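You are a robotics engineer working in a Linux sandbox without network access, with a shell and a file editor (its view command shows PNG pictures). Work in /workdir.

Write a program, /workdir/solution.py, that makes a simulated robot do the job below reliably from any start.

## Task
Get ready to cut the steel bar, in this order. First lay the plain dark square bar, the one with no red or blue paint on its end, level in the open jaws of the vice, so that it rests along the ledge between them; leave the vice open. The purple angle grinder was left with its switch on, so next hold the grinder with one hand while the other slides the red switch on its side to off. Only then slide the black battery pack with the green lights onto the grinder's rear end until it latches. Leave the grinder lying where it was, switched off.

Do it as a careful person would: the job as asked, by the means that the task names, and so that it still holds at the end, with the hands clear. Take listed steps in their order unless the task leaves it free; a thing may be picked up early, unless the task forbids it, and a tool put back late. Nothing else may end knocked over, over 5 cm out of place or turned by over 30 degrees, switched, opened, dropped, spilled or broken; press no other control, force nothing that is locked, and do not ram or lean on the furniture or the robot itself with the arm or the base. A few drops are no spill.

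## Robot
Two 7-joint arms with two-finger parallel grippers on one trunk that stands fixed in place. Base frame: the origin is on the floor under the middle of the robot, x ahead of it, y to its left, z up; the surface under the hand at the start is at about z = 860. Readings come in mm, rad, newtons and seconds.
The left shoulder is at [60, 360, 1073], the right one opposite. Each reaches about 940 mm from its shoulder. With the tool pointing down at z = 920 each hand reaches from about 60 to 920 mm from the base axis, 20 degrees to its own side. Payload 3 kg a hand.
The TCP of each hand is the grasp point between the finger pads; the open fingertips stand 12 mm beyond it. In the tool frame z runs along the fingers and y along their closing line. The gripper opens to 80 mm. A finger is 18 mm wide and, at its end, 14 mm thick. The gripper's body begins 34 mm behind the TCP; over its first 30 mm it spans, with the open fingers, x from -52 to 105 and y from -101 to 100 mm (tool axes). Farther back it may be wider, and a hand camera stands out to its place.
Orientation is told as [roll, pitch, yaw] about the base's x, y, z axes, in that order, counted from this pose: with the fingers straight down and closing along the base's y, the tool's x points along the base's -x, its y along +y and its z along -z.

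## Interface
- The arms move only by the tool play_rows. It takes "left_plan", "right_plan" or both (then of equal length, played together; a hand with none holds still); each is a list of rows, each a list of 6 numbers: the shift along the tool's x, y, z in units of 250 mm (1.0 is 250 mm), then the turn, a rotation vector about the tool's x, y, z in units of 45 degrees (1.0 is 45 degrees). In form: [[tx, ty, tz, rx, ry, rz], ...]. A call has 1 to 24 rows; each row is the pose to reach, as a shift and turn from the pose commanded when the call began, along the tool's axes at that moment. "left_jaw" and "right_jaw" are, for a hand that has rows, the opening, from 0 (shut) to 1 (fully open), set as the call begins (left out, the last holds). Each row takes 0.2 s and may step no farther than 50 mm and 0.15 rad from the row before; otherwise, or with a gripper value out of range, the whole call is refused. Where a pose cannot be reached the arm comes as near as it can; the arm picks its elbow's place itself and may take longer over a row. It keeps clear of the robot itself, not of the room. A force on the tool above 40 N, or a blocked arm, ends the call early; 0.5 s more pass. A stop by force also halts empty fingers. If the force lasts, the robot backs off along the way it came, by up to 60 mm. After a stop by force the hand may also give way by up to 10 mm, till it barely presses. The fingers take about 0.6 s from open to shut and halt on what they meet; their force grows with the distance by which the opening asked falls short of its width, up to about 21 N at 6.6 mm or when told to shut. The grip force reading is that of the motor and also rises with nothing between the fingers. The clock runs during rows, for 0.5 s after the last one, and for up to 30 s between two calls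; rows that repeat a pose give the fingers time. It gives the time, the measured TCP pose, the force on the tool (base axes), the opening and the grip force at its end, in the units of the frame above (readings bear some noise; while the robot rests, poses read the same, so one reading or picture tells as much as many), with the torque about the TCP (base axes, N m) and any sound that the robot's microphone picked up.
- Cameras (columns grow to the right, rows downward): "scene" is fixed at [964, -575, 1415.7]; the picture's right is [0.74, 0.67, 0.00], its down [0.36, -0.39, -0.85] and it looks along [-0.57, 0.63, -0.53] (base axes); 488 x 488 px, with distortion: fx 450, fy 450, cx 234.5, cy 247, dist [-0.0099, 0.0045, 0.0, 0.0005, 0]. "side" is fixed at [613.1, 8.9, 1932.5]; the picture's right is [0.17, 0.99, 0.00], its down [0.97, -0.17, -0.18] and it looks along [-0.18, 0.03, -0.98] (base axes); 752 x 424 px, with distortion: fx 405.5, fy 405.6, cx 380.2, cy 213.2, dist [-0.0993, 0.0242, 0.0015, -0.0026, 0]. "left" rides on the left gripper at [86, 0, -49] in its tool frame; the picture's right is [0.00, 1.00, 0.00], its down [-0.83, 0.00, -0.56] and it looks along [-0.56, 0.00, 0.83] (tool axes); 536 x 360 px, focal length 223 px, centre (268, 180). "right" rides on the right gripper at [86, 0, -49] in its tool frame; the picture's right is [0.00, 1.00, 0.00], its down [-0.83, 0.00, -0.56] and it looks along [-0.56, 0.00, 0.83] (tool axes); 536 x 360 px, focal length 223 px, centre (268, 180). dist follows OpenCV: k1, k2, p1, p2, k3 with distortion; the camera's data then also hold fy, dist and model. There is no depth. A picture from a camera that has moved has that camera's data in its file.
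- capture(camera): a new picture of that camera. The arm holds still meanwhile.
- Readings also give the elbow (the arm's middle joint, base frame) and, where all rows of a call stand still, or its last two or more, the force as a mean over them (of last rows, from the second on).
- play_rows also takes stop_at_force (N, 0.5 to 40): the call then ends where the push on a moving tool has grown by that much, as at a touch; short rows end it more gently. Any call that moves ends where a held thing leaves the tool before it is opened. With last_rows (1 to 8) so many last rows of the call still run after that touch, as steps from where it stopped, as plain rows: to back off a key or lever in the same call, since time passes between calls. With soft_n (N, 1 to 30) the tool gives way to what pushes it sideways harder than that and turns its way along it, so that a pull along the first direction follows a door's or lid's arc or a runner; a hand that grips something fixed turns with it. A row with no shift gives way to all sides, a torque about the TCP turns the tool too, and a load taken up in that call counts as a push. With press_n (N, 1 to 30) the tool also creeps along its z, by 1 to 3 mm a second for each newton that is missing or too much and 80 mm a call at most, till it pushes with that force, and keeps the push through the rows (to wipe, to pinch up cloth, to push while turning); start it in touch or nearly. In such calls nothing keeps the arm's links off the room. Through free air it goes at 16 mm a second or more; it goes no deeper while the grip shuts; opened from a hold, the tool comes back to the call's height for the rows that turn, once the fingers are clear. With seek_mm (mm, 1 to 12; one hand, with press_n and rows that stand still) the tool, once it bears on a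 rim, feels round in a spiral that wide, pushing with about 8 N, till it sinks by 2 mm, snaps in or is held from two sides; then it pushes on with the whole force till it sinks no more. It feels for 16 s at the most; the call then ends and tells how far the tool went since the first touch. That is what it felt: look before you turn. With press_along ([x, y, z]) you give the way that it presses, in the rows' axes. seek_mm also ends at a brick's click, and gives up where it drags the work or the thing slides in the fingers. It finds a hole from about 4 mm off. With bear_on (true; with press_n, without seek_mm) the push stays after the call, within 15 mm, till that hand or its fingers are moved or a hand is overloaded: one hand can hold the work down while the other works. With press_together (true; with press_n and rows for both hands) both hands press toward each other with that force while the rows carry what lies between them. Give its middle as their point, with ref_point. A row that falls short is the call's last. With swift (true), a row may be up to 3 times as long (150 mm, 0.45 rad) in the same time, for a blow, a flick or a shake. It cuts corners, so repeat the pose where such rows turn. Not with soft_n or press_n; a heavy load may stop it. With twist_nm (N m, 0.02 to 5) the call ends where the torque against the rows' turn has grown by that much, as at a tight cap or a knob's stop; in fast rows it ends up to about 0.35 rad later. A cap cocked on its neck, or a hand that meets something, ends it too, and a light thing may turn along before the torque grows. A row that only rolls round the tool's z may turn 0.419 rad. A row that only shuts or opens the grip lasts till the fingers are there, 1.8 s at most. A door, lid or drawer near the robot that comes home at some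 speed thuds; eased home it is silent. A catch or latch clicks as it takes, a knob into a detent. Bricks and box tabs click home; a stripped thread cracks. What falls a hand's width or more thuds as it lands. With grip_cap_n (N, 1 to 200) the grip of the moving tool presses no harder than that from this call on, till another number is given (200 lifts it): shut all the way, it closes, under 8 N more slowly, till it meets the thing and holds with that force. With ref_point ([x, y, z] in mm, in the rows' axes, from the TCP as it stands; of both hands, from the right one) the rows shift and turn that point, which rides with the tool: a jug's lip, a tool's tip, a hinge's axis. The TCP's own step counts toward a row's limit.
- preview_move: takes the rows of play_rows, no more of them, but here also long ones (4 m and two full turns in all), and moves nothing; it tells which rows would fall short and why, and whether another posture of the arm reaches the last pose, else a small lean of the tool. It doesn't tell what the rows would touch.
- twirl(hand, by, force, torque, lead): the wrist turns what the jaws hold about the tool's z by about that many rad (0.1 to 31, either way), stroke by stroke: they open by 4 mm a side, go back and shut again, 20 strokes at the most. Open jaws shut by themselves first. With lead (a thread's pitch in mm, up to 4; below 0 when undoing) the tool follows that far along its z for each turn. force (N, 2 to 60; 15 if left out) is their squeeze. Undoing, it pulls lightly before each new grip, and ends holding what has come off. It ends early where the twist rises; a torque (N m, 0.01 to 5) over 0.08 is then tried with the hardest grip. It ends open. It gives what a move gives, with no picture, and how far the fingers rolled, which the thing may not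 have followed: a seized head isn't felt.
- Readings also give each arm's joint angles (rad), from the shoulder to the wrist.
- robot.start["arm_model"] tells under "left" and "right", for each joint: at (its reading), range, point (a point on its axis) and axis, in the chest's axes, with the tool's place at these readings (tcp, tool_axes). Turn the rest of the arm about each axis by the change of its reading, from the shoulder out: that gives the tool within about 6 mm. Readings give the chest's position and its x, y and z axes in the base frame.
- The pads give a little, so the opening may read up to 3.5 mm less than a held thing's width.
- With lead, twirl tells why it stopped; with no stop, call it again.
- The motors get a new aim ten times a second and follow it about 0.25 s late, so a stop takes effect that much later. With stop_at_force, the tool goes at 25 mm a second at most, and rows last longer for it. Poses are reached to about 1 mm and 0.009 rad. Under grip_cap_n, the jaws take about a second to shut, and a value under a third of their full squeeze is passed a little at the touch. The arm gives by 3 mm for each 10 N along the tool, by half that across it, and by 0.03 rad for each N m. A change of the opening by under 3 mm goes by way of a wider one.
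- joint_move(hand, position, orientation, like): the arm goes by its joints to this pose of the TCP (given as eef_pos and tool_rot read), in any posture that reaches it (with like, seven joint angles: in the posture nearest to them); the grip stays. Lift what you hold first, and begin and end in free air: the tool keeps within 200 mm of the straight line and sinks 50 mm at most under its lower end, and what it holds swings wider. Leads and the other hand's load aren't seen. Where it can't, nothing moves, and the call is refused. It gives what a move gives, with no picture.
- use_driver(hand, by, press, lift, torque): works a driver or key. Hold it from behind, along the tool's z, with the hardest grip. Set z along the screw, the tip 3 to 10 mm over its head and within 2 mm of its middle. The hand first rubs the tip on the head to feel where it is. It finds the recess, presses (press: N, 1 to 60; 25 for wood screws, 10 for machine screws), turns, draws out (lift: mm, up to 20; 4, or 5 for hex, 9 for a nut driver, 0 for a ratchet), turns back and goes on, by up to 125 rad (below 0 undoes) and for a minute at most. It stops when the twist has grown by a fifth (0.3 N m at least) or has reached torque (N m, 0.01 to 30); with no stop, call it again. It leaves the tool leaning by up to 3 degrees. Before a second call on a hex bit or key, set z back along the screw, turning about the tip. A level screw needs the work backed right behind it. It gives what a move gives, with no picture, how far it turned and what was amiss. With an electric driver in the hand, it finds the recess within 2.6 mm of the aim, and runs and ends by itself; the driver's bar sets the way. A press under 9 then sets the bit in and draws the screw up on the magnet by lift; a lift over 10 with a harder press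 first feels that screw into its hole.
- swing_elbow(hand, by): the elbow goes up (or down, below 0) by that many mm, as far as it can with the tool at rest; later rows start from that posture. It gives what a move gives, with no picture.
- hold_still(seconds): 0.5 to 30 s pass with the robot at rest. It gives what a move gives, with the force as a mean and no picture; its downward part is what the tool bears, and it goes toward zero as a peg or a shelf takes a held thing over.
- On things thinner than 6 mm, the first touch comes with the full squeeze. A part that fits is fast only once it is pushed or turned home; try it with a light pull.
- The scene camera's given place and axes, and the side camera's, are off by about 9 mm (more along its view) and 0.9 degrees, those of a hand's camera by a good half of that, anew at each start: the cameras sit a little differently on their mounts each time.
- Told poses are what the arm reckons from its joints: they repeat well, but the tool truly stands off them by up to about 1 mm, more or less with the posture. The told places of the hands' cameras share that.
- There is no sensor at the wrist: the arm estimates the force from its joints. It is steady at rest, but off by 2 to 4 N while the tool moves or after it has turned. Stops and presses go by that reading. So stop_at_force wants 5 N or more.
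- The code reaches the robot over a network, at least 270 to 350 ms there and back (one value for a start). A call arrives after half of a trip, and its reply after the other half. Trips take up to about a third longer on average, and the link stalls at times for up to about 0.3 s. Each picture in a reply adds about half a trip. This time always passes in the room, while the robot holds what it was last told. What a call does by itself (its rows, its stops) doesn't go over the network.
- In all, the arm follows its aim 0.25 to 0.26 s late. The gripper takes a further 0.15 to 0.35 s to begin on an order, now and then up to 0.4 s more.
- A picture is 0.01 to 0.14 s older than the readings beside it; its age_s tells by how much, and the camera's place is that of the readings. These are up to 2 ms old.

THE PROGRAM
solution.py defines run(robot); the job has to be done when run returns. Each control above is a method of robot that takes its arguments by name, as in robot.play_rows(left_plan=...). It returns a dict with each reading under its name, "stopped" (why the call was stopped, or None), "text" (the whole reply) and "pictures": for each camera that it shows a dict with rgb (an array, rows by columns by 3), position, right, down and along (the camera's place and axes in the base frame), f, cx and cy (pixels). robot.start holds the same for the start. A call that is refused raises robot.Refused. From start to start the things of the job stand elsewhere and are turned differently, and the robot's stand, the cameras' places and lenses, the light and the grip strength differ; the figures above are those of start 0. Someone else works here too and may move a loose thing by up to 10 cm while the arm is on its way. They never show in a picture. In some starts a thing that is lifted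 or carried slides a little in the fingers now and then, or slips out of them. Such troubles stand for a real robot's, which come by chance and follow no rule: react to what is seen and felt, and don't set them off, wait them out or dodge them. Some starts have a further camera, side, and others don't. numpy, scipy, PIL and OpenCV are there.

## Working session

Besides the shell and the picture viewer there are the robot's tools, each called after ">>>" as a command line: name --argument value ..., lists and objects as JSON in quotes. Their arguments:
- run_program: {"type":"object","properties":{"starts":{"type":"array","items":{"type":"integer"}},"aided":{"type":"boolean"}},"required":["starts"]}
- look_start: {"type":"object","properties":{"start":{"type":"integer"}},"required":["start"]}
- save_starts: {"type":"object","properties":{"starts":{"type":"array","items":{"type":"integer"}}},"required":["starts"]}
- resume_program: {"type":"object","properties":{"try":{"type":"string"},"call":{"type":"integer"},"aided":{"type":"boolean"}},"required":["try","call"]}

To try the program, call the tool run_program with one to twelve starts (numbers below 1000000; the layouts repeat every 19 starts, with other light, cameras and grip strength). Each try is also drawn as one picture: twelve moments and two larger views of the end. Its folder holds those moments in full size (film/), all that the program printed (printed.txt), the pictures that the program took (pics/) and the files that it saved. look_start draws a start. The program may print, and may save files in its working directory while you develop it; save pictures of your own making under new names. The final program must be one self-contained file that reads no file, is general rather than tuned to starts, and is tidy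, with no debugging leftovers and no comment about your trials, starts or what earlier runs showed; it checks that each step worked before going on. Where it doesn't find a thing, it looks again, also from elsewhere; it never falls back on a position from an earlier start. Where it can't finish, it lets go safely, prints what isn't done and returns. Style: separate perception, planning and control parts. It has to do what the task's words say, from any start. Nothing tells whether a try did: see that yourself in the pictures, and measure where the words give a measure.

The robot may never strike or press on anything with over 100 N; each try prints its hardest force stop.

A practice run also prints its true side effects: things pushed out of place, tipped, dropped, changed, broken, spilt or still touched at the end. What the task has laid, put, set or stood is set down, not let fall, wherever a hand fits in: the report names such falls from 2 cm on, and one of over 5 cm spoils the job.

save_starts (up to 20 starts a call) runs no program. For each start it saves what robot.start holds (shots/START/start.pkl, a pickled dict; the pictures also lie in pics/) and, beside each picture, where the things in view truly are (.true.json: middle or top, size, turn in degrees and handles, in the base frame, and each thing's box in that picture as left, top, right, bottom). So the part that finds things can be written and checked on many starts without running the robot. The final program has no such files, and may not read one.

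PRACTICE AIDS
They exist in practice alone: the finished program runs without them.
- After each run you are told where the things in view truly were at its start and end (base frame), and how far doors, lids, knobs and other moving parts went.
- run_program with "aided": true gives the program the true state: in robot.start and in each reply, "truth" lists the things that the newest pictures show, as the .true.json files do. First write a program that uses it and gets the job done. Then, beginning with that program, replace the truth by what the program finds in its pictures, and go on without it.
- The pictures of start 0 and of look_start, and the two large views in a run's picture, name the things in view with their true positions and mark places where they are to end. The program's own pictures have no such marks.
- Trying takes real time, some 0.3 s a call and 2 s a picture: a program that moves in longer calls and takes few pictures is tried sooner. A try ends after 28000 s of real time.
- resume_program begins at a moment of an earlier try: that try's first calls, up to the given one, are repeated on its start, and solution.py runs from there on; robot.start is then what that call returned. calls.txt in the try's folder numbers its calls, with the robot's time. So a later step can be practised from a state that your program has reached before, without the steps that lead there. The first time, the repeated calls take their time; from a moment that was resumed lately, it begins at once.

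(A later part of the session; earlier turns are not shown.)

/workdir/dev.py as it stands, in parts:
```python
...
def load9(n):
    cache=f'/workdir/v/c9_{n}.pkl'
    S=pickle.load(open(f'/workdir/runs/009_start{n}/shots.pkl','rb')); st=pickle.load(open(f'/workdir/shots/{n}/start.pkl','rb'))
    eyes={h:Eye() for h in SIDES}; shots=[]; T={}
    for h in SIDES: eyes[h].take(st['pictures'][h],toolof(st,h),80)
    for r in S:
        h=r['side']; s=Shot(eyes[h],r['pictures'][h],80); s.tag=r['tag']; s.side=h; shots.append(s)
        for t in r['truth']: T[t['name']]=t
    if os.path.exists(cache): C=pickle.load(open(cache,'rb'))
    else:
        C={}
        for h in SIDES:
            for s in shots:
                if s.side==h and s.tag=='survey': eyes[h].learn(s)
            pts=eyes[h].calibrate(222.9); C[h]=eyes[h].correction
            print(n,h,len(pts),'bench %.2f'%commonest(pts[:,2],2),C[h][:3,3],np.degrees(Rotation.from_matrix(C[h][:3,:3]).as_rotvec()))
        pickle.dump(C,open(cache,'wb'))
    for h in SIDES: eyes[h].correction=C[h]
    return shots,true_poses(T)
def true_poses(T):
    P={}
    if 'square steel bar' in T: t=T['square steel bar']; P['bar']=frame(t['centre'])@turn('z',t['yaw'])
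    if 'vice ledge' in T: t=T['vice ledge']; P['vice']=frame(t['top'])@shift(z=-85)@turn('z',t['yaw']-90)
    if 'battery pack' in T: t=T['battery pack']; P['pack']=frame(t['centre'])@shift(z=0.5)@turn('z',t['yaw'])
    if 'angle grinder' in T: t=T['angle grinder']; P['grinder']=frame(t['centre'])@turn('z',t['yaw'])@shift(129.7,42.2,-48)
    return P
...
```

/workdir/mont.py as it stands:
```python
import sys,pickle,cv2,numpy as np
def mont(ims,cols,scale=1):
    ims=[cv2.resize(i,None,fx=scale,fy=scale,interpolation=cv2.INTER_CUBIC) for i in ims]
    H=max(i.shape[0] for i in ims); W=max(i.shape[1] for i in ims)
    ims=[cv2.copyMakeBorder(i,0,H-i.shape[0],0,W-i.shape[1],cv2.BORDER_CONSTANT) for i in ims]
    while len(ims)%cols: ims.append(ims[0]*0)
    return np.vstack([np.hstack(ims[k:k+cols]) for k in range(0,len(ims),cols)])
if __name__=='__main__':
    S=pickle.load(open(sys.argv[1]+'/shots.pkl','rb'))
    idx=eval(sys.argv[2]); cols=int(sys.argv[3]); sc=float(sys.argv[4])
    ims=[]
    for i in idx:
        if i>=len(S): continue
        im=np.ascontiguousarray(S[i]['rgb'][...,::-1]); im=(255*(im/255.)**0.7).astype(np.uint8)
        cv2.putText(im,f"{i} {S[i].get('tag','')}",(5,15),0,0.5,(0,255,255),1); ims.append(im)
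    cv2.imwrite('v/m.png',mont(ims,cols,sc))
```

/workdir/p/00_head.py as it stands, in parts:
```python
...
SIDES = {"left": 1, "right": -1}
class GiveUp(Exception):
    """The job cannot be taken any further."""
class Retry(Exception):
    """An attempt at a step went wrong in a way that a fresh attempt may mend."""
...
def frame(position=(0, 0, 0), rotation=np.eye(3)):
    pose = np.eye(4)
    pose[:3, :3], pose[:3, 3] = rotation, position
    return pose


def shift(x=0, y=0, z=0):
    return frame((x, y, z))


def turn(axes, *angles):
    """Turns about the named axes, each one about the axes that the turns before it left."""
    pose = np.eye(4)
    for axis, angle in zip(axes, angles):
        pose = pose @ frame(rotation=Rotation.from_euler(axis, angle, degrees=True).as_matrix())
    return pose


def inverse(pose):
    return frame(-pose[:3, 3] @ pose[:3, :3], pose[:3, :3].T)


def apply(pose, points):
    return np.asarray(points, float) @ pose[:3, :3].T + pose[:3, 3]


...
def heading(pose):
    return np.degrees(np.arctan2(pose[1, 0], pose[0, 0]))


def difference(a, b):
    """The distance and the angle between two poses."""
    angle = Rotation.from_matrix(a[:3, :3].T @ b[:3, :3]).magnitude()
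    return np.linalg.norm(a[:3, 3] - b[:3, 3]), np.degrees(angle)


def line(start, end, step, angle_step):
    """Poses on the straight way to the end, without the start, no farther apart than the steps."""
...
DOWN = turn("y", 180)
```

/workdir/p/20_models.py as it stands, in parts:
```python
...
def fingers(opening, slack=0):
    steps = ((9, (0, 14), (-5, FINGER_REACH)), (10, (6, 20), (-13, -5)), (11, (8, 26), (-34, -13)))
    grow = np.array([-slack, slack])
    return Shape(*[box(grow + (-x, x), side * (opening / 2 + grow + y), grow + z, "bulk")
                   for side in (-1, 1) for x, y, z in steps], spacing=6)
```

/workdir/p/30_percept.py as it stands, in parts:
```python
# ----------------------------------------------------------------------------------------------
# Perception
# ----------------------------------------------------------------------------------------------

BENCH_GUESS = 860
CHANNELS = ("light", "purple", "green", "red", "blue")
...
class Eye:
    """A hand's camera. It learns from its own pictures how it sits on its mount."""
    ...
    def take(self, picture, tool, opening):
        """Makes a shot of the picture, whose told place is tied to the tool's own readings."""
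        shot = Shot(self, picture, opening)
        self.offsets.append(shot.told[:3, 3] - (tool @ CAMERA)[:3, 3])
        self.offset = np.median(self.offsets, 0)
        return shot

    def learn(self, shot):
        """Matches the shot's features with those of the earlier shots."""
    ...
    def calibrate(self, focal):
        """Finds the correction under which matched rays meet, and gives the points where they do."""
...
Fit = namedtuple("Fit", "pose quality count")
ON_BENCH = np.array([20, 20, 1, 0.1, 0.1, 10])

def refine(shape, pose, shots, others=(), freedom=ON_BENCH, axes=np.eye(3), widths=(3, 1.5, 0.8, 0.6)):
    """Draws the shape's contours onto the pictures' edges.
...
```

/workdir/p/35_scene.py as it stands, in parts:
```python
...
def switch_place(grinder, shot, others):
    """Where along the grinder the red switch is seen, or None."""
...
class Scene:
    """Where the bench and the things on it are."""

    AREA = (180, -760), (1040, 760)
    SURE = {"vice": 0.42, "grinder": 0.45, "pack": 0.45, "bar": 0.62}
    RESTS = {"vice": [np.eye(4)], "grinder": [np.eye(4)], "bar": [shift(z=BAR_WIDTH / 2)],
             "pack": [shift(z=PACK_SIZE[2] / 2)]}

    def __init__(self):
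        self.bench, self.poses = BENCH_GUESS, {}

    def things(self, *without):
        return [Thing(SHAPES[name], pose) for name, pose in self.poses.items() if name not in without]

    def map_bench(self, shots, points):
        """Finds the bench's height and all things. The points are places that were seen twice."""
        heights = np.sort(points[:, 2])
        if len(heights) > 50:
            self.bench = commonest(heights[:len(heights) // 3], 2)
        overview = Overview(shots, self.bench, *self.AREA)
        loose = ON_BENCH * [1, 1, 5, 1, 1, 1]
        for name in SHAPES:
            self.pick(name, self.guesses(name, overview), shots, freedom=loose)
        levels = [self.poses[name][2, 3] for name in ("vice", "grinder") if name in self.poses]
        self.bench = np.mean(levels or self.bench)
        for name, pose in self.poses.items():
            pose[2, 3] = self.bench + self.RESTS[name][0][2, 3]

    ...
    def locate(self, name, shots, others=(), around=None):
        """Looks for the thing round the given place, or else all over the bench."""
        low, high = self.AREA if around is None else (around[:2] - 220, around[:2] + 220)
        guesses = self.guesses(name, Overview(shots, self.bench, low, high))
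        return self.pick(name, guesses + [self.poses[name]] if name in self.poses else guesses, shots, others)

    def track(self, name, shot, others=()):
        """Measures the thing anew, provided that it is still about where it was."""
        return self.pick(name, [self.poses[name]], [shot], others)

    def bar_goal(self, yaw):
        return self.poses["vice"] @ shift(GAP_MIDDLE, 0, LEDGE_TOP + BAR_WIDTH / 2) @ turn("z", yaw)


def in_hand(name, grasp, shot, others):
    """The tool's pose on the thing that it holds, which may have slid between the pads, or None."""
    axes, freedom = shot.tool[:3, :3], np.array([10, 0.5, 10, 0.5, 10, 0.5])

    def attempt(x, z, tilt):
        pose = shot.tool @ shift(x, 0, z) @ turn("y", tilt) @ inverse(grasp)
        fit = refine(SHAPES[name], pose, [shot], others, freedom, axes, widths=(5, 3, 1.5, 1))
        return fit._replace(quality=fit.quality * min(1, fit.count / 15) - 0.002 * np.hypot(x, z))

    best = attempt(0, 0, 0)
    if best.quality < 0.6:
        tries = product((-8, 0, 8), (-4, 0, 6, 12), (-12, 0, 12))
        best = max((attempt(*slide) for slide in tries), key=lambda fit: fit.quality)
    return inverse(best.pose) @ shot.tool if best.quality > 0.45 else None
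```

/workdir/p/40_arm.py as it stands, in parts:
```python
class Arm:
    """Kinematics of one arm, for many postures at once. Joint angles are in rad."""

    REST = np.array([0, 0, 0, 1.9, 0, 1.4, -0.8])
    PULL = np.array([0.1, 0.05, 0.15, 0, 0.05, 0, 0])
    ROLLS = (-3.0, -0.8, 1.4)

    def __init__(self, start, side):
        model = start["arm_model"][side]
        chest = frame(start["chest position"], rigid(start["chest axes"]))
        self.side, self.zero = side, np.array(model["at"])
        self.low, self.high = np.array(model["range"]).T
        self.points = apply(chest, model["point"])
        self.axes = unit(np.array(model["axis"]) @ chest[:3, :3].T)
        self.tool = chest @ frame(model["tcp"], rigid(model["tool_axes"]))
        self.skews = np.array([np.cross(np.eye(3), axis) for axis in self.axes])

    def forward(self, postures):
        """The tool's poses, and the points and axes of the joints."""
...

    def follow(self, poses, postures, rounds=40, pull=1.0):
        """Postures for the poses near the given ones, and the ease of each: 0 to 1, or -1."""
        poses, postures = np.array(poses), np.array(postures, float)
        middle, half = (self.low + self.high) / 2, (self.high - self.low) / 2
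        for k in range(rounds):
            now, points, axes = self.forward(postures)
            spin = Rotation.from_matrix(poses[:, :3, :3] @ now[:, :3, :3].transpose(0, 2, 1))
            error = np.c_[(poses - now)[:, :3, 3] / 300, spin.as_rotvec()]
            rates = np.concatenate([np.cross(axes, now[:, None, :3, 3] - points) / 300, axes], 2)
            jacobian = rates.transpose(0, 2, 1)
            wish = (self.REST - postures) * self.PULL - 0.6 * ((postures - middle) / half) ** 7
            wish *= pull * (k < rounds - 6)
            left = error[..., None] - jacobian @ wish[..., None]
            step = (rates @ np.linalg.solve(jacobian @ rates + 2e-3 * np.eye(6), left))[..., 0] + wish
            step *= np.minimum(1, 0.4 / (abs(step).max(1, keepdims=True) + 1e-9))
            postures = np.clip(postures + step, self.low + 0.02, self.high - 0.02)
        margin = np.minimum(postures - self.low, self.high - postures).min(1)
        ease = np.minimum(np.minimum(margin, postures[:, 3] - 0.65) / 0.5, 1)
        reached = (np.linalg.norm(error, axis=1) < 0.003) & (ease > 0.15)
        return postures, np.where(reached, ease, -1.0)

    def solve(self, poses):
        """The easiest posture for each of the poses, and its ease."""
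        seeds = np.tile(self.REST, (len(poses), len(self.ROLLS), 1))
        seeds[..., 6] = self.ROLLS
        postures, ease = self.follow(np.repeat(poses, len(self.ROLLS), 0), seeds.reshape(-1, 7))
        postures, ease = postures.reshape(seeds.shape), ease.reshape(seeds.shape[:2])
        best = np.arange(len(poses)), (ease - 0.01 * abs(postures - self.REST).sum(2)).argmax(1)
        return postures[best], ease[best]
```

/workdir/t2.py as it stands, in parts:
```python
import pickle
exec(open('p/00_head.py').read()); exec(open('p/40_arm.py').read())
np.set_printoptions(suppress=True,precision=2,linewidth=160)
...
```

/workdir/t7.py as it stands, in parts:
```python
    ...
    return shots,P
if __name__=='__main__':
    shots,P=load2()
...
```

```bash
cd /workdir; python3 - <<'E'
s=open('p/40_arm.py').read()
s='''# ----------------------------------------------------------------------------------------------
# Planning
# ----------------------------------------------------------------------------------------------

'''+s[:s.index('    def solve(')]+'''    def solve(self, chains):
        """For each chain of poses: the postures that lead through it most easily, and their ease."""
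        count, chains = len(chains), np.repeat(chains, len(self.ROLLS), 0)
        postures = np.tile(self.REST, (len(chains), 1))
        postures[:, 6] = np.resize(self.ROLLS, len(chains))
        steps, ease = [], 1
        for poses in chains.transpose(1, 0, 2, 3):
            postures, ease_here = self.follow(poses, postures, rounds=16 if steps else 40)
            steps.append(postures)
            ease = np.minimum(ease, ease_here)
        merit = ease - 0.01 * abs(postures - self.REST).sum(1)
        best = merit.reshape(count, -1).argmax(1) + len(self.ROLLS) * np.arange(count)
        return np.stack(steps, 1)[best], ease[best]

    def balls(self, postures, load=()):
        """Balls (x, y, z, radius) that cover the links, and such as cover the hand and its load."""
        tools, points, _ = self.forward(postures)
        joints = np.concatenate([points[:, :1] - (0, 0, 300), points[:, [0, 2, 3, 4]]], 1)
        links = np.concatenate(np.linspace(joints[:, :-1], joints[:, 1:], 6), 1)
        hand = np.array([*self.HAND, *[(*point, 8) for point in load]], float)
        centres = hand[:, :3] @ tools[:, :3, :3].transpose(0, 2, 1) + tools[:, None, :3, 3]
        return np.insert(links, 3, self.LINK_RADIUS, 2), np.insert(centres, 3, hand[:, 3], 2)


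'''
s=s.replace('''    ROLLS = (-3.0, -0.8, 1.4)
''','''    ROLLS = (-3.0, -0.8, 1.4)
    LINK_RADIUS = 70
    HAND = [(0, -45, -15, 30), (0, 45, -15, 30), (0, -70, -80, 55), (0, 0, -80, 50), (0, 70, -80, 55),
            (88, 0, -65, 30), (0, 0, -150, 55), (0, 0, -220, 55)]
''').replace("def follow(self, poses, postures, rounds=40, pull=1.0):","def follow(self, poses, postures, rounds):").replace("wish *= pull * (k < rounds - 6)","wish *= k < rounds - 6").replace("        poses, postures = np.array(poses), np.array(postures, float)\n","")
open('p/40_arm.py','w').write(s)
E
cat > p/45_plan.py <<'E'
def back(tool, distance):
    return tool @ shift(z=-distance)


def above(pose, height):
    return shift(z=height) @ pose


def hand_at(tool, opening):
    return [Thing(PALM, tool), Thing(fingers(round(opening)), tool)]


def gap(firsts, seconds, least=30):
    """The distance between two groups of things, as far as it is under the least."""
    for pair in product(firsts, seconds):
        for one, other in (pair, pair[::-1]):
            points = apply(inverse(other.pose) @ one.pose, one.shape.rim)
            near = points[np.linalg.norm(points - other.shape.middle, axis=1) < other.shape.radius + least]
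            least = other.shape.distance(near).min(initial=least) if len(near) else least
    return least


def ball_gap(firsts, seconds):
    distances = np.linalg.norm(firsts[..., None, :3] - seconds[..., None, :, :3], axis=-1)
    return (distances - firsts[..., None, 3] - seconds[..., None, :, 3]).min((-2, -1))


def sight(target, yaw, lean, distance):
    """The tool's pose at which its camera looks at the target, leaning so much from straight down."""
    slant = np.degrees(np.arccos(CAMERA[2, 2]))
    aim = turn("zy", yaw, slant - lean) @ DOWN @ frame(rotation=CAMERA[:3, :3])
    return frame(target) @ aim @ shift(z=-distance) @ inverse(CAMERA)


def cheapest(options, surcharge):
    """Of the options, which are (cost, ...), the cheapest once the surcharge is added, or None."""
    best, lowest = None, np.inf
    for option in sorted(options, key=lambda option: option[0]):
        if option[0] >= lowest:
            break
        total = option[0] + surcharge(*option[1:])
        if total < lowest:
            best, lowest = option[1:], total
    return best


def tightness(room, wanted=15, needed=4):
    """The surcharge for having this much room."""
    return np.inf if room < needed else 1.5 * max(0, wanted - room) / (wanted - needed)


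Grasp = namedtuple("Grasp", "tool width opening")


def bar_grasps():
    """Grasps near an end of the bar, as the fingers have to stay outside the jaws; with their costs."""
    for end, offset, tilt, flip in product((0, 180), (64, 52, 76, 40, 88, 100), (0, 20, -20, 35, -35), (0, 180)):
        dip = FINGER_REACH * np.cos(np.radians(tilt)) + FINGER_WIDTH / 2 * abs(np.sin(np.radians(tilt)))
        tool = turn("z", end) @ shift(offset, 0, dip + 1 - BAR_WIDTH / 2) @ turn("yz", tilt, flip) @ DOWN
        yield abs(offset - 64) / 25 + abs(tilt) / 30 + flip / 900, Grasp(tool, BAR_WIDTH, 36)


def pack_grasps():
    """Grasps across the top of the pack, which leave its plate and its release tab free."""
    for lean, flip in [*product((0, 15, -15, 30, 45, 55), [0]), *product((0, -15, -30), [180])]:
        tool = shift(-3, 0, 30.5) @ turn("yz", -lean, 180 + flip) @ DOWN @ shift(z=-abs(lean) / 10)
        yield abs(lean) / 60 + flip / 200, Grasp(tool, PACK_SIZE[1], FULL_OPENING)


def foot_grasps():
    """Grasps across the grinder's foot that lean away from the switch."""
    for lean, flip in [*product((30, 20, 40, 50, 10), [0]), *product((45, 55), [180])]:
        tool = shift(FOOT_MIDDLE + 1, 0, FOOT_TOP - 9) @ turn("yz", -lean, flip) @ DOWN
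        yield abs(lean - 30) / 60 + flip / 400, Grasp(tool, FOOT_WIDTH, FULL_OPENING)


def switch_pushes():
    """Poses of the shut hand about the corner of a fingertip that works the switch."""
    for out, lean, twist, flip in product((28, 36, 20), (15, 5, 22), (12, 0, 30, 50), (0, 180)):
        corner = shift(-FINGER_WIDTH / 2, -14, FINGER_REACH)
        tool = turn("xyz", out, -lean, 180 + twist) @ DOWN @ inverse(corner) @ turn("z", flip)
        yield abs(out - 28) / 40 + abs(lean - 15) / 40 + abs(twist - 12) / 60 + flip / 400, tool


class Planner:
    """Chooses hands, grasps and ways that are within reach and clear of things."""

    HOVER = 170
    CARRY = {"bar": 160, "pack": 205}
    HEADROOM, BACK_WALL = 125, 130
    SWITCH_WAY = ((-50, -130, 240), (-84, -60, 160), (-84, -46, SWITCH_LEVEL),
                  (-84, SWITCH_SIDE, SWITCH_LEVEL), (SWITCH_OFF, SWITCH_SIDE, SWITCH_LEVEL))
    SURVEY = ((600, 400, 70, 10), (560, 130, 45, 35), (600, 330, 0, 35), (430, 330, 0, 0),
              (450, 40, -60, 0), (700, 200, -80, 10), (520, 300, -100, 40), (720, 380, -170, 0),
              (500, 200, -175, 35))

    def __init__(self, scene, start):
        self.scene, self.arms = scene, {side: Arm(start, side) for side in SIDES}
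        self.failures = []

    def blame(self, side, tool):
        """The surcharge for a grasp like those that have failed."""
        return sum(0.5 for failed_side, failed in self.failures
                   if failed_side == side and max(difference(failed, tool)) < 20)

    @staticmethod
    def parking(side):
        return shift(330, SIDES[side] * 620, 1250) @ DOWN

    def survey(self, side):
        sign = SIDES[side]
        return [sight((x, sign * y, self.scene.bench), sign * yaw, lean, 410) for x, y, yaw, lean in self.SURVEY]

    def views(self, place):
        """The nearer hand, and poses from which it sees the place from several sides."""
        side = "left" if place[1] > 0 else "right"
        poses = np.array([sight((*place[:2], self.scene.bench), yaw, lean, 370)
                          for yaw in range(0, 360, 72) for lean in (15, 35)])
        ease = self.arms[side].solve(poses[:, None])[1].reshape(-1, 2)
        return side, [poses[2 * k + pair.argmax()] for k, pair in enumerate(ease) if pair.max() > 0]

    def carried(self, name, pose):
        return above(pose, self.scene.bench + self.CARRY[name] - pose[2, 3])

    def stations(self, name, pose, tool):
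        """The tool's poses round a thing that it grasps: at a distance, on it, and lifting it."""
        lifted = self.carried(name, pose) if name in self.CARRY else pose
        return [back(pose @ tool, self.HOVER), pose @ tool, lifted @ tool]

    def room(self, tools, opening, things):
        """The hand's least distance from the things, and its palm's from the bench."""
        low = min(apply(tool, PALM.rim)[:, 2].min() for tool in tools) - self.scene.bench
        return min(low, gap([part for tool in tools for part in hand_at(tool, opening)], things))

    def room_to_grasp(self, name, pose, grasp):
        tools = [back(pose @ grasp.tool, distance) for distance in (0, 30, 60, 100)]
        if gap([Thing(PALM, grasp.tool)], [Thing(SHAPES[name], np.eye(4))]) < 2:
            return 0
        return self.room(tools, grasp.opening, self.scene.things(name))

    def way_out(self, name, pose, grasp):
        """The thing's poses on a free way up, which may first have to slide it out from under another."""
        others, top = self.scene.things(name), self.carried(name, pose)

        def room(poses, least):
            return min(gap([Thing(SHAPES[name], pose) for pose in poses], others, least),
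                       self.room([pose @ grasp.tool for pose in poses], grasp.width, others))

        start = above(pose, 5)
        needed = min(room([start], 8), 8) - 1
        for x, y in sorted(product((0, 30, -30, 60, -60, 100, -100), repeat=2), key=lambda xy: np.hypot(*xy)):
            aside = turn("z", heading(pose))[:3, :2] @ (x, y)
            way = [start, shift(*aside) @ start, shift(*aside) @ top]
            if room(line(*way[:2], 10, 1), 8) >= needed and room(line(*way[1:], 12, 1), 12) >= min(needed + 3, 10):
                return way
        return None

    def bar_goals(self, tool):
        """Poses of the bar along the ledge, as central as the fingers allow."""
        end = np.sign(tool[0, 3])
        tips = apply(tool, [(x * FINGER_WIDTH / 2, 0, FINGER_REACH) for x in (-1, 1)])
        spare = max(0, JAW_END + 5 - (end * tips[:, 0]).min())
        ledge = self.scene.poses["vice"] @ shift(GAP_MIDDLE, 0, LEDGE_TOP + BAR_WIDTH / 2)
        return [ledge @ turn("z", yaw) @ shift(end * spare) for yaw in (90, -90)]

    def pack_goals(self, _tool):
        return [self.scene.poses["grinder"] @ PACK_HOME]

    def transfer(self, name, grasps, goals):
        """The hand and the grasp with which to take the thing to one of its goals, and which that is."""
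        pose, options = self.scene.poses[name], []
        moves = [(cost, grasp, k, goal) for cost, grasp in grasps for k, goal in enumerate(goals(grasp.tool))]
        for side, arm in self.arms.items():
            fetch = arm.solve([self.stations(name, pose, grasp.tool) for _, grasp, _, _ in moves])[1]
            place = arm.solve([self.stations(name, goal, grasp.tool)[::-1] for _, grasp, _, goal in moves])[1]
            options += [(cost - ease + self.blame(side, pose @ grasp.tool), side, grasp, k, goal)
                        for (cost, grasp, k, goal), ease in zip(moves, np.minimum(fetch, place)) if ease > 0]

        def surcharge(_side, grasp, _k, goal):
            cost = tightness(self.room_to_grasp(name, pose, grasp))
            if cost == np.inf or self.room_to_grasp(name, goal, grasp) < 2:
                return np.inf
            return cost if self.way_out(name, pose, grasp) else np.inf

        best = cheapest(options, surcharge)
        return best and best[:3]

    def switch_way(self, push):
        return [self.scene.poses["grinder"] @ shift(*corner) @ push for corner in self.SWITCH_WAY]

    def switching(self):
        """The hand that holds the grinder, its grasp, and how the other hand pushes the switch."""
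        grinder, holds, pushes = self.scene.poses["grinder"], list(foot_grasps()), list(switch_pushes())
        options = []
        for side, other in (tuple(SIDES), tuple(SIDES)[::-1]):
            held = self.arms[side].solve([self.stations("grinder", grinder, grasp.tool) for _, grasp in holds])
            pushed = self.arms[other].solve([self.switch_way(push) for _, push in pushes])
            for (hold, postures, ease), (push, path, push_ease) in product(zip(holds, *held), zip(pushes, *pushed)):
                if min(ease, push_ease) > 0:
                    blame = self.blame(side, grinder @ hold[1].tool) + self.blame(other, grinder @ push[1])
                    cost = hold[0] + push[0] - (ease + push_ease) / 2 + blame
                    options.append((cost, side, hold[1], push[1], other, postures[1], path))

        def surcharge(side, grasp, push, other, posture, path):
            links, hand = self.arms[side].balls(posture)
            other_links, other_hand = self.arms[other].balls(path)
            apart = min(ball_gap(np.hstack([links, hand]), other_links).min(), ball_gap(links, other_hand).min())
            if apart < 10:
                return np.inf
            way = self.switch_way(push)
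            tools = [*line(way[0], way[1], 60, 1), *line(way[1], way[2], 45, 1), way[-1]]
            holder = hand_at(grinder @ grasp.tool, FULL_OPENING)
            room = min(self.room(tools, 0, [*holder, *self.scene.things("grinder")]),
                       gap([Thing(PALM, tool) for tool in tools], [Thing(GRINDER, grinder)]),
                       self.room_to_grasp("grinder", grinder, grasp))
            return tightness(room) + tightness(apart, 60, 10)

        best = cheapest(options, surcharge)
        return best and best[:3]

    def route(self, side, start, goal, load, other_posture):
        """The postures on a way to the goal that keeps hand and load clear of things and the other arm."""
        arm, middle = self.arms[side], (start + goal) / 2
        other = next(self.arms[name] for name in SIDES if name != side)
        detours = middle + np.random.default_rng(0).normal(0, 0.35, (80, 7))
        vias = np.vstack([middle, np.clip(detours, arm.low + 0.3, arm.high - 0.3)])
        paths = np.vstack([np.linspace(start, vias, 12), np.linspace(vias, goal, 12)])
        links, hand = arm.balls(paths.reshape(-1, 7), load)
        room = np.min([(hand[..., 2] - hand[..., 3]).min(1) - self.scene.bench - self.HEADROOM,
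                       (hand[..., 0] - hand[..., 3]).min(1) - self.BACK_WALL,
                       ball_gap(np.hstack([links, hand]), np.hstack(other.balls(other_posture))) - 50], 0)
        room = room.reshape(paths.shape[:2])
        enough = min(room[0, 0] - 5, room[-1, 0] - 5, 0)
        best = np.argmax(np.minimum(room.min(0), enough) - 5 * np.linalg.norm(vias - middle, axis=1))
        return [vias[best], goal] if best else [goal]


E
cat > p/50_hand.py <<'E'
# ----------------------------------------------------------------------------------------------
# Control
# ----------------------------------------------------------------------------------------------

Load = namedtuple("Load", "name grasp origin")


class Hand:
    """Moves one arm and its gripper, and keeps their latest readings."""

    MAX_ROWS, SHIFT_UNIT, TURN_UNIT = 24, 250, np.pi / 4

    def __init__(self, robot, side):
        self.robot, self.side, self.eye = robot, side, Eye()
        self.load, self.heard = None, ""
        self.read(robot.start)

    def read(self, reply):
        """Takes in a reply, and tells whether its call ran to the end."""
        position, angles, self.posture, self.opening, self.force = (
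            np.array(reply[f"{self.side}_{key}"])
            for key in ("eef_pos", "tool_rot", "joint angles", "grip_width", "contact_force"))
        self.pose = frame(position, Rotation.from_euler("xyz", angles).as_matrix()) @ DOWN
        self.heard += reply.get("heard") or ""
        if self.load and not self.spans(self.load.grasp.width):
            raise Retry(f"the {self.load.name} slipped out of the fingers")
        return not reply["stopped"]

    def spans(self, width):
        return abs(self.opening - width) < 3.5

    def look(self):
        picture = self.robot.capture(camera=self.side)["pictures"][self.side]
        return self.eye.take(picture, self.pose, float(self.opening))

    def carried(self):
        """The thing in the hand, as a list of one or none."""
        return [Thing(SHAPES[self.load.name], self.pose @ inverse(self.load.grasp.tool))] if self.load else []

    def body(self):
        return hand_at(self.pose, float(self.opening)) + self.carried()

    def swing(self, pose, posture):
        """Goes through free air, by the joints."""
        angles = Rotation.from_matrix((pose @ DOWN)[:3, :3]).as_euler("xyz")
        try:
            reply = self.robot.joint_move(hand=self.side, position=pose[:3, 3].tolist(),
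                                          orientation=angles.tolist(), like=posture.tolist())
        except self.robot.Refused as refusal:
            raise Retry(f"the {self.side} arm finds no way: {refusal}") from None
        if not self.read(reply):
            raise Retry(f"the {self.side} arm was stopped on its way")

    def play(self, rows, **options):
        return self.read(self.robot.play_rows(**{f"{self.side}_plan": rows}, **options))

    def glide(self, *poses, step=25, guard=None):
        """Goes along straight lines, ending early at the guard's force; tells whether it arrived."""
        path = [pose for ends in zip((self.pose, *poses), poses) for pose in line(*ends, step, 4)]
        options = {"stop_at_force": guard} if guard else {}
        for first in range(0, len(path), self.MAX_ROWS):
            moves = inverse(self.pose) @ np.array(path[first:first + self.MAX_ROWS])
            spins = Rotation.from_matrix(moves[:, :3, :3]).as_rotvec()
            if not self.play(np.c_[moves[:, :3, 3] / self.SHIFT_UNIT, spins / self.TURN_UNIT].tolist(), **options):
                return False
        return difference(self.pose, poses[-1])[0] < 5

    def move(self, *poses, step=25, guard=None):
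        """A glide that has to arrive."""
        if not self.glide(*poses, step=step, guard=guard):
            raise Retry(f"the {self.side} hand did not get through")

    def settle(self, pose):
        """Takes out the small error that a longer move has left."""
        for _ in range(2):
            if max(difference(self.pose, pose)) > 0.4:
                self.glide(pose, pose)

    def set_jaw(self, opening):
        self.play([[0] * 6] * 3, **{f"{self.side}_jaw": opening / FULL_OPENING})


E
cat > p/60_job.py <<'E'
# ----------------------------------------------------------------------------------------------
# The job
# ----------------------------------------------------------------------------------------------

class Job:
    """The steps of the job. Each one checks its result, and raises Retry if it has not worked."""

    ATTEMPTS = 6

    def __init__(self, robot):
        self.scene = Scene()
        self.planner = Planner(self.scene, robot.start)
        self.hands = {side: Hand(robot, side) for side in SIDES}
        self.trying = []

    # Getting about

    def other(self, hand):
        return next(other for other in self.hands.values() if other is not hand)

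    def go(self, hand, *chain):
        """Takes the hand to the first pose, in a posture that leads on through the others."""
        arm = self.planner.arms[hand.side]
        postures, ease = arm.solve([chain])
        if ease[0] < 0:
            raise Retry(f"the {hand.side} arm does not reach")
        load = [point for shape, pose in hand.carried()
                for point in apply(inverse(hand.pose) @ pose, shape.rim[::len(shape.rim) // 30])]
        *vias, goal = self.planner.route(hand.side, hand.posture, postures[0, 0], load, self.other(hand).posture)
        for via in vias:
            hand.swing(arm.forward(via)[0][0], via)
        hand.swing(chain[0], goal)

    def park(self, hand):
        if difference(hand.pose, self.planner.parking(hand.side))[0] > 20:
            self.go(hand, self.planner.parking(hand.side))

    def use(self, side):
        """That side's hand, once the other one is out of its way."""
        self.park(self.other(self.hands[side]))
        return self.hands[side]

    def rise(self, hand):
        """Backs the hand away from the things on the bench."""
        missing = self.scene.bench + self.planner.HOVER - hand.pose[2, 3]
        if missing > 10:
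            clear = back(hand.pose, min(missing, 60))
            hand.glide(clear, above(clear, self.scene.bench + self.planner.HOVER - clear[2, 3]), step=15)

    # Finding things

    def survey(self):
        """Looks over the bench with both cameras, calibrates them, and finds the things."""
        shots, points = [], []
        for side in SIDES:
            hand = self.use(side)
            for shot in self.tour(hand, self.planner.survey(side)):
                hand.eye.learn(shot)
                shots.append(shot)
            points.append(hand.eye.calibrate(shots[-1].focal))
        self.scene.map_bench(shots, np.vstack(points))

    def tour(self, hand, poses):
        """Shots from those of the poses that the hand gets to."""
        for pose in poses:
            try:
                self.go(hand, pose)
            except Retry:
                continue
            yield hand.look()

    def find(self, name):
        """Makes sure that the thing's place is known: looks round where it last was, then everywhere."""
        if name in self.scene.poses:
            return
        shots, place = [], self.scene.last_seen.get(name)
        if place is not None:
            side, poses = self.planner.views(place)
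            for shot in self.tour(self.use(side), poses):
                shots.append(shot)
                if len(shots) > 1 and self.scene.locate(name, shots, around=place):
                    return
        for side in SIDES:
            shots += self.tour(self.use(side), self.planner.survey(side))
        if not self.scene.locate(name, shots):
            raise GiveUp(f"the {name} is nowhere to be seen")

    def watch(self, hand, name, shot):
        """Measures the thing's pose anew, and tells whether it is about where it was."""
        before, hiding = self.scene.poses[name], hand.carried() + self.other(hand).body()
        if self.scene.track(name, shot, hiding) or self.scene.locate(name, [shot], hiding, before[:3, 3]):
            distance, angle = difference(before, self.scene.poses[name])
            return distance < 10 and angle < 5
        self.scene.forget(name, before)
        raise Retry(f"the {name} is not where it was")

    # Handling things

    def grip(self, hand, name, grasp):
        """Closes in on the thing, looking again on the way, and shuts the fingers on it."""
        self.go(hand, *self.planner.stations(name, self.scene.poses[name], grasp.tool))
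        if not hand.spans(grasp.opening):
            hand.set_jaw(grasp.opening)
        for start, end in ((self.planner.HOVER, 60), (60, 0)):
            if not self.watch(hand, name, hand.look()):
                raise Retry(f"the {name} has moved")
            tool = self.scene.poses[name] @ grasp.tool
            if not end:
                self.trying.append((hand.side, tool))
                hand.settle(back(tool, start))
            hand.glide(back(tool, start), back(tool, end), step=10, guard=9)
            if difference(hand.pose, back(tool, end))[0] > 4:
                raise Retry(f"something was in the way to the {name}")
        hand.set_jaw(0)
        if not hand.spans(grasp.width):
            hand.set_jaw(grasp.opening)
            raise Retry(f"the fingers missed the {name}")

    def fetch(self, name, grasps, goals):
        """Picks the thing up so that it can be taken to a goal; gives the hand and the goal's number."""
        plan = self.planner.transfer(name, grasps, goals)
        if not plan:
            raise GiveUp(f"neither hand can take the {name} to its place")
        side, grasp, choice = plan
        hand = self.use(side)
        self.grip(hand, name, grasp)
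        pose = self.scene.poses[name]
        way = self.planner.way_out(name, pose, grasp) or [self.planner.carried(name, pose)]
        hand.load = Load(name, grasp._replace(tool=inverse(pose) @ hand.pose), pose)
        self.scene.forget(name, pose)
        hand.move(*[pose @ hand.load.grasp.tool for pose in way], step=10)
        self.inspect_load(hand, hand.look())
        return hand, choice

    def inspect_load(self, hand, shot):
        """Measures how the thing now sits between the fingers."""
        name, grasp, _ = hand.load
        tool = in_hand(name, grasp.tool, shot, self.scene.things())
        if tool is not None:
            hand.load = hand.load._replace(grasp=grasp._replace(tool=tool))

    def bring(self, hand, goal):
        """Carries the load to above the goal."""
        self.go(hand, *self.planner.stations(hand.load.name, goal, hand.load.grasp.tool)[::-1])

    def lower(self, hand, goal):
        """Lowers the load until it bears on something; gives its height over the goal then."""
        tool = goal @ hand.load.grasp.tool
        if hand.glide(above(tool, hand.pose[2, 3] - tool[2, 3]), above(tool, 16), step=10, guard=9):
            hand.glide(above(tool, -3), step=1.5, guard=6)
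        return hand.pose[2, 3] - tool[2, 3]

    def release(self, hand):
        (_, pose), = hand.carried()
        load, hand.load = hand.load, None
        self.scene.poses[load.name] = pose
        hand.set_jaw(load.grasp.opening)
        self.rise(hand)

    def recover(self):
        """Sets down what is held, and takes both hands up."""
        for hand in self.hands.values():
            if hand.load and hand.spans(hand.load.grasp.width):
                try:
                    self.put_back(hand)
                except Retry as trouble:
                    print(f"While putting things back: {trouble}.")
            if hand.load and not hand.spans(hand.load.grasp.width):
                self.scene.forget(hand.load.name, hand.pose)
                hand.load = None
        for hand in sorted(self.hands.values(), key=lambda hand: hand.opening):
            if hand.spans(FOOT_WIDTH) and not hand.load:
                hand.set_jaw(FULL_OPENING)
            self.rise(hand)

    def put_back(self, hand):
        name, grasp, origin = hand.load
        (_, pose), = hand.carried()
        hand.move(self.planner.carried(name, pose) @ grasp.tool, step=10)
        *way, top = self.planner.way_out(name, origin, grasp) or [self.planner.carried(name, origin)]
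        self.bring(hand, top)
        if len(way) > 1 and difference(*way)[0] > 1:
            hand.move(*[pose @ grasp.tool for pose in way[::-1]], step=10, guard=9)
        self.lower(hand, origin)
        self.release(hand)

    def persist(self, step):
        for _ in range(self.ATTEMPTS):
            self.trying = []
            try:
                return step()
            except Retry as trouble:
                print(f"Trying again: {trouble}.")
                self.planner.failures += self.trying
                self.recover()
        raise GiveUp("too many attempts went wrong")

    # The steps

    def lay_bar(self):
        self.find("vice")
        self.find("bar")
        hand, choice = self.fetch("bar", list(bar_grasps()), self.planner.bar_goals)
        self.bring(hand, self.planner.bar_goals(hand.load.grasp.tool)[choice])
        for _ in range(3):
            shot = hand.look()
            self.inspect_load(hand, shot)
            self.scene.track("vice", shot, hand.carried())
            goal = self.planner.bar_goals(hand.load.grasp.tool)[choice]
            if self.lower(hand, goal) < 5:
                break
            hand.move(self.planner.carried("bar", goal) @ hand.load.grasp.tool, step=10)
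        else:
            raise Retry("the bar does not go down between the jaws")
        self.release(hand)
        hand.set_jaw(FULL_OPENING)
        if not self.scene.bar_in_vice(hand.look()):
            self.scene.forget("bar", goal)
            raise Retry("the bar is not seen on the ledge")

    def switch_off(self):
        self.find("grinder")
        plan = self.planner.switching()
        if not plan:
            raise GiveUp("the hands cannot both get at the grinder")
        side, grasp, push = plan
        holder = self.use(side)
        pusher = self.other(holder)
        self.grip(holder, "grinder", grasp)
        pusher.set_jaw(0)
        self.trying.append((pusher.side, self.scene.poses["grinder"] @ push))
        self.go(pusher, *self.planner.switch_way(push))
        pusher.move(self.planner.switch_way(push)[1], step=15)
        for depth in (0, 1.5, 3, None):
            shot = pusher.look()
            self.watch(pusher, "grinder", shot)
            place = switch_place(self.scene.poses["grinder"], shot, holder.body())
            if "click" in pusher.heard if place is None else place < (SWITCH_ON + 2 * SWITCH_OFF) / 3:
                break
            if depth is None or not holder.spans(FOOT_WIDTH):
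                raise Retry("the switch did not go to off")
            self.push_switch(pusher, push, depth)
        pusher.move(self.planner.switch_way(push)[0], step=15)
        self.park(pusher)
        holder.set_jaw(FULL_OPENING)
        self.rise(holder)

    def push_switch(self, hand, push, depth):
        _, over, beside, start, end = self.planner.switch_way(push)
        inward = shift(*depth * self.scene.poses["grinder"][:3, 1])
        hand.move(beside, step=10, guard=9)
        hand.settle(beside)
        hand.glide(inward @ start, step=1.5, guard=6)
        hand.glide(end @ inverse(start) @ hand.pose, step=1.5, guard=10)
        hand.glide(beside, step=5)
        hand.move(over, step=15)

    def fit_pack(self):
        self.find("grinder")
        self.find("pack")
        hand, _ = self.fetch("pack", list(pack_grasps()), self.planner.pack_goals)
        for _ in range(4):
            home, = self.planner.pack_goals(None)
            tool = hand.load.grasp.tool
            self.bring(hand, home)
            hand.move(self.planner.carried("pack", home) @ shift(-30 if tool[0, 0] > 0 else 140) @ tool)
            shot = hand.look()
            self.inspect_load(hand, shot)
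            if self.watch(hand, "grinder", shot) and self.slide_on(hand):
                break
        else:
            raise Retry("the pack does not latch")
        self.release(hand)
        if not self.scene.pack_on_grinder(hand.look()):
            self.scene.forget("pack", home)
            raise Retry("the pack is not seen on the grinder")

    def slide_on(self, hand):
        """Slides the pack down between the rails and tells whether it latched; if not, lifts it off."""
        home, = self.planner.pack_goals(None)
        entry, behind = RAIL_TOP - PACK_HOME[2, 3] - PLATE_END, 2.5
        height, hand.heard = entry + FOOT_TOP - RAIL_TOP + 6, ""

        def tool(x, y, z):
            return home @ shift(x, y, z) @ hand.load.grasp.tool

        hand.move(tool(-behind, 0, height + 25), step=15)
        for aside in (0, 1.5, -1.5, 3, -3):
            hand.glide(tool(-behind, aside, height), step=5, guard=9)
            hand.settle(tool(-behind, aside, height))
            if hand.glide(tool(-behind, aside, entry - 8), step=2, guard=6):
                hand.glide(tool(-behind, aside, 10), step=5, guard=9)
                hand.glide(tool(-behind, aside, -1), step=1.5, guard=6)
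            height = hand.pose[2, 3] - tool(0, 0, 0)[2, 3]
            if height < entry - 8:
                break
            behind += 2 * (height > entry + 5)
            height += 5
            hand.glide(above(hand.pose, 5), step=2)
        if height < 5 and "snap" not in hand.heard:
            hand.glide(tool(3, aside, -1), step=1, guard=6)
        if "snap" not in hand.heard:
            hand.move(tool(-behind, aside, height), self.planner.carried("pack", home) @ hand.load.grasp.tool, step=5)
        return "snap" in hand.heard


def run(robot):
    job = Job(robot)
    steps = {"the bar is not laid in the vice": job.lay_bar,
             "the grinder is not switched off": job.switch_off,
             "the battery pack is not on the grinder": job.fit_pack}
    try:
        job.persist(job.survey)
        for missing, step in list(steps.items()):
            job.persist(step)
            del steps[missing]
    except (GiveUp, robot.Refused) as trouble:
        print(f"Giving up: {trouble}.")
        job.recover()
    print(f"Not done: {'; '.join(steps)}." if steps else "Done.")
E
python3 - <<'E'
s=open('/workdir/p/35_scene.py').read()
s=s.replace('"bar": 0.62}','"bar": 0.5}').replace("self.bench, self.poses = BENCH_GUESS, {}","self.bench, self.poses, self.last_seen = BENCH_GUESS, {}, {}")
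s=s.replace('''    def map_bench(''','''    def forget(self, name, pose):
        """The thing's place is no longer known; it is likely to be near this pose."""
        self.poses.pop(name, None)
        self.last_seen[name] = pose[:3, 3]

    def map_bench(''')
s=s[:s.index('    def bar_goal(')]+'''    def bar_in_vice(self, shot):
        fit = refine(BAR, self.poses["bar"], [shot], self.things("bar"), np.array([5, 5, 1, 0.1, 1, 3]))
        self.poses["bar"] = fit.pose
        ends = apply(inverse(self.poses["vice"]) @ fit.pose, [(-JAW_END, 0, 0), (JAW_END, 0, 0)])
        off = abs(ends - (GAP_MIDDLE, 0, LEDGE_TOP + BAR_WIDTH / 2)).max(0)
        return fit.quality > 0.3 and off[0] < (GAP_WIDTH - BAR_WIDTH) / 2 + 2 and off[2] < 4

    def pack_on_grinder(self, shot):
        if not (self.track("pack", shot) and self.track("grinder", shot)):
            return False
        return max(difference(self.poses["grinder"] @ PACK_HOME, self.poses["pack"])) < 5


'''+s[s.index('def in_hand('):]
open('/workdir/p/35_scene.py','w').write(s)
s=open('/workdir/p/30_percept.py').read()
s=s.replace("ON_BENCH = np.array([20, 20, 1, 0.1, 0.1, 10])","ON_BENCH = np.array([20, 20, 0.2, 0.1, 0.1, 10])")
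open('/workdir/p/30_percept.py','w').write(s)
s=open('/workdir/p/35_scene.py').read()
s=s.replace("ON_BENCH * [1, 1, 5, 1, 1, 1]","ON_BENCH + [0, 0, 5, 0, 0, 0]")
open('/workdir/p/35_scene.py','w').write(s)
E
cat > t9.py <<'E'
exec(open('dev.py').read())
import ast,re
def layout(n):
    txt=open('tbl.txt').read().split('== ')[n+1].split('\n')[1:]
    T={}
    for l in txt:
        if '{' in l: k=l[:l.index('{')].strip(); T[k]=ast.literal_eval(l[l.index('{'):])
    return true_poses(T)
def desc(t): return np.r_[t[:3,3],Rotation.from_matrix((t@DOWN)[:3,:3]).as_euler('XYZ',degrees=True)].round()
if __name__=='__main__':
  for n in range(int(sys.argv[1]),19,2):
    st=pickle.load(open(f'shots/{n}/start.pkl','rb')); sc=Scene(); sc.poses=layout(n); pl=Planner(sc,st)
    t=time.time(); b=pl.transfer('bar',list(bar_grasps()),pl.bar_goals); t1=time.time()
    if b:
        w=pl.way_out('bar',sc.poses['bar'],b[1]); print(n,'bar',b[0],desc(b[1].tool),'room %.0f'%pl.room_to_grasp('bar',sc.poses['bar'],b[1]),(w[1]-w[0])[:2,3].round(),'%.1fs'%(t1-t))
        sc.poses['bar']=pl.bar_goals(b[1].tool)[b[2]]
    else: print(n,'NO BAR')
    t=time.time(); s=pl.switching(); t1=time.time()
    print('   sw',s and (s[0],desc(s[1].tool)[3:],desc(s[2])[3:]),'%.1fs'%(t1-t),end=' ')
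    p=pl.transfer('pack',list(pack_grasps()),pl.pack_goals); print('pack',p and (p[0],desc(p[1].tool)[3:]),'%.1fs'%(time.time()-t1))
E
export OMP_NUM_THREADS=1 OPENBLAS_NUM_THREADS=1; (python3 t9.py 0 > v/a.txt 2>&1 & python3 t9.py 1 > v/b.txt 2>&1; wait); cat v/a.txt v/b.txt | sed 's/array//g'
```

```text
0 bar right [64.  0.  9. -0. 20.  0.] room 6 [30.  2.] 2.9s
   sw ('right', ([ -0., -50.,   0.]), ([  20.,  -15., -150.])) 1.7s pack ('left', ([ -0.,   0., 180.])) 0.2s
2 bar right [64.  0.  7. -0. -0.  0.] room 17 [ 1. 30.] 1.5s
   sw ('right', ([ -0., -30.,   0.]), ([  20.,  -15., -150.])) 1.3s pack ('left', ([ -0.,   0., 180.])) 0.2s
4 bar right [ 64.   0.   9.  -0. -20. 180.] room 30 [43. 42.] 2.0s
   sw ('right', ([ -0., -30.,   0.]), ([  28.,  -22., -168.])) 1.2s pack ('left', ([ -0.,   0., 180.])) 0.2s
6 bar right [ 64.   0.   9.  -0. -20. 180.] room 26 [17. 39.] 1.5s
   sw None 0.4s pack ('left', ([ -0.,   0., 180.])) 0.2s
8 bar right [-64.   0.   9.  -0. -20. 180.] room 15 [-18.  24.] 1.6s
   sw ('right', ([ -0., -50.,   0.]), ([  28.,  -22., -150.])) 2.0s pack ('left', ([ -0.,   0., 180.])) 0.2s
10 bar left [-76.   0.   7.  -0.  -0.  -0.] room 12 [23. 20.] 2.1s
   sw None 0.5s pack ('left', ([ -0.,   0., 180.])) 0.2s
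12 bar right [ 64.   0.   7.  -0.   0. 180.] room 27 [ 3. 30.] 1.6s
   sw ('left', ([ -0., -50.,   0.]), ([  28.,  -22., -150.])) 2.0s pack ('left', ([ -0., -30., 180.])) 0.2s
14 bar right [76.  0.  7. -0. -0.  0.] room 17 [0. 0.] 1.7s
   sw ('right', ([ -0., -20.,   0.]), ([  28.,  -22., -168.])) 1.1s pack ('left', ([ -0.,   0., 180.])) 0.2s
16 bar right [-64.   0.   9.   0.  20.  -0.] room 25 [-6. 67.] 1.8s
   sw ('right', ([ -0., -40.,   0.]), ([  28.,  -22., -168.])) 1.9s pack ('left', ([ -0.,   0., 180.])) 0.2s
18 bar right [ 64.   0.   9.  -0. -20. 180.] room 30 [-7. 29.] 1.5s
   sw None 0.4s pack ('left', ([ -0.,   0., 180.])) 0.2s
1 bar right [-100.    0.    7.   -0.   -0.   -0.] room 18 [20. 23.] 1.6s
   sw None 0.3s pack ('left', ([ -0.,   0., 180.])) 0.2s
3 bar left [-64.   0.   7.  -0.   0. 180.] room 29 [ -1. -60.] 1.6s
   sw ('left', ([ -0., -50.,   0.]), ([  28.,  -22., -150.])) 2.4s pack None 0.2s
5 bar right [-64.   0.   7.  -0.   0. 180.] room 29 [0. 0.] 1.4s
   sw ('right', ([ -0., -30.,   0.]), ([  20.,  -15., -150.])) 1.7s pack ('left', ([ -0.,   0., 180.])) 0.2s
7 bar right [64.  0.  7. -0. -0.  0.] room 8 [ 26. -15.] 2.0s
   sw ('right', ([ -0., -10.,   0.]), ([  28.,  -15., -168.])) 5.6s pack ('left', ([ -0., -15., 180.])) 0.1s
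9 bar left [ 64.   0.   7.  -0.   0. 180.] room 4 [23. 19.] 2.2s
   sw ('right', ([ -0., -30.,   0.]), ([  28.,  -22., -168.])) 0.9s pack ('left', ([ -0.,   0., 180.])) 0.2s
11 bar left [ 76.   0.   7.  -0.   0. 180.] room 19 [79. 30.] 1.6s
   sw ('left', ([ -0., -40.,   0.]), ([  36.,  -15., -168.])) 2.1s pack ('left', ([ -0., -15., 180.])) 0.1s
13 bar right [-64.   0.   9.  -0.  20. 180.] room 18 [0. 0.] 1.0s
   sw ('right', ([ -0., -50.,   0.]), ([  28.,  -22., -150.])) 2.4s pack ('left', ([ -0.,   0., 180.])) 0.1s
15 bar right [ 64.   0.  10.  -0. -35. 180.] room 19 [42. -7.] 1.2s
   sw None 0.3s pack ('left', ([ -0.,   0., 180.])) 0.2s
17 bar right [-64.   0.   7.  -0.   0. 180.] room 15 [34. 26.] 1.1s
   sw ('right', ([ -0., -30.,   0.]), ([  28.,  -22., -168.])) 1.0s pack ('left', ([ -0.,   0., 180.])) 0.1s
```

```bash
cd /workdir; cat > t10.py <<'E'
exec(open('t9.py').read().split("if __name__")[0])
for n in (1,6,10,15,18):
    st=pickle.load(open(f'shots/{n}/start.pkl','rb')); sc=Scene(); sc.poses=layout(n); pl=Planner(sc,st)
    G=sc.poses['grinder']; holds=list(foot_grasps()); pushes=list(switch_pushes())
    print(n,G[:2,3].round(),heading(G),'foot',apply(G,(-232,0,0))[:2].round())
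    for s in SIDES:
        e=pl.arms[s].solve([pl.stations('grinder',G,g.tool) for _,g in holds])[1]
        e2=pl.arms[s].solve([pl.switch_way(p) for _,p in pushes])[1]
        e3=pl.arms[s].solve([pl.switch_way(p)[1:] for _,p in pushes])[1]
        print('  ',s,'hold',e,'push ok',(e2[::2]>0).sum(),(e2[1::2]>0).sum(),'w/o standby',(e3[::2]>0).sum(),(e3[1::2]>0).sum())
n=3
st=pickle.load(open(f'shots/{n}/start.pkl','rb')); sc=Scene(); sc.poses=layout(n); pl=Planner(sc,st)
gs=list(pack_grasps()); P=sc.poses['pack']; H=pl.pack_goals(0)[0]
for s in SIDES:
    print(s,pl.arms[s].solve([pl.stations('pack',P,g.tool) for _,g in gs])[1],pl.arms[s].solve([pl.stations('pack',P,g.tool)[:2] for _,g in gs])[1],pl.arms[s].solve([pl.stations('pack',H,g.tool) for _,g in gs])[1])
print([round(pl.room_to_grasp('pack',P,g),1) for _,g in gs],[round(pl.room_to_grasp('pack',H,g),1) for _,g in gs])
E
python3 t10.py
```

```text
1 [378. 162.] -145.0 foot [568. 295.]
   left hold [ 1.    1.    1.    0.42  1.    0.83 -1.  ] push ok 33 32 w/o standby 35 33
   right hold [-1. -1. -1. -1. -1. -1. -1.] push ok 0 0 w/o standby 7 7
6 [586. 296.] 118.00000000000001 foot [695.  91.]
   left hold [-1. -1. -1. -1. -1. -1. -1.] push ok 4 3 w/o standby 30 23
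   right hold [-1. -1. -1. -1. -1. -1. -1.] push ok 0 0 w/o standby 0 0
10 [348.  95.] -154.0 foot [556. 197.]
   left hold [ 1.    1.    1.    0.29  1.    0.74 -1.  ] push ok 34 33 w/o standby 36 35
   right hold [-1. -1. -1. -1. -1. -1. -1.] push ok 11 11 w/o standby 32 32
15 [364. 377.] 143.0 foot [549. 238.]
   left hold [ 0.64  0.5   0.65 -1.    0.34 -1.   -1.  ] push ok 36 12 w/o standby 36 15
   right hold [-1. -1. -1. -1. -1. -1. -1.] push ok 0 0 w/o standby 0 0
18 [423. 311.] 149.0 foot [622. 191.]
   left hold [-1.    0.79 -1.   -1.    0.69 -1.   -1.  ] push ok 36 18 w/o standby 36 19
   right hold [-1. -1. -1. -1. -1. -1. -1.] push ok 0 0 w/o standby 0 0
left [-1.   -1.   -1.   -1.   -1.    0.45 -1.   -1.   -1.  ] [-1.   -1.   -1.    0.21  0.62  0.7  -1.   -1.   -1.  ] [-1.   -1.   -1.    0.48  1.    1.    1.    1.   -1.  ]
right [-1. -1. -1. -1. -1. -1. -1. -1. -1.] [-1. -1. -1. -1. -1. -1. -1. -1. -1.] [ 1.    1.    1.    0.68 -1.   -1.   -1.    0.31  0.79]
[np.float64(30.0), np.float64(30.0), 30, np.float64(30.0), np.float64(30.0), np.float64(15.0), np.float64(30.0), 30, 30] [np.float64(14.0), np.float64(11.6), np.float64(14.8), np.float64(13.3), np.float64(16.7), np.float64(17.7), np.float64(14.0), np.float64(14.8), np.float64(14.4)]
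```

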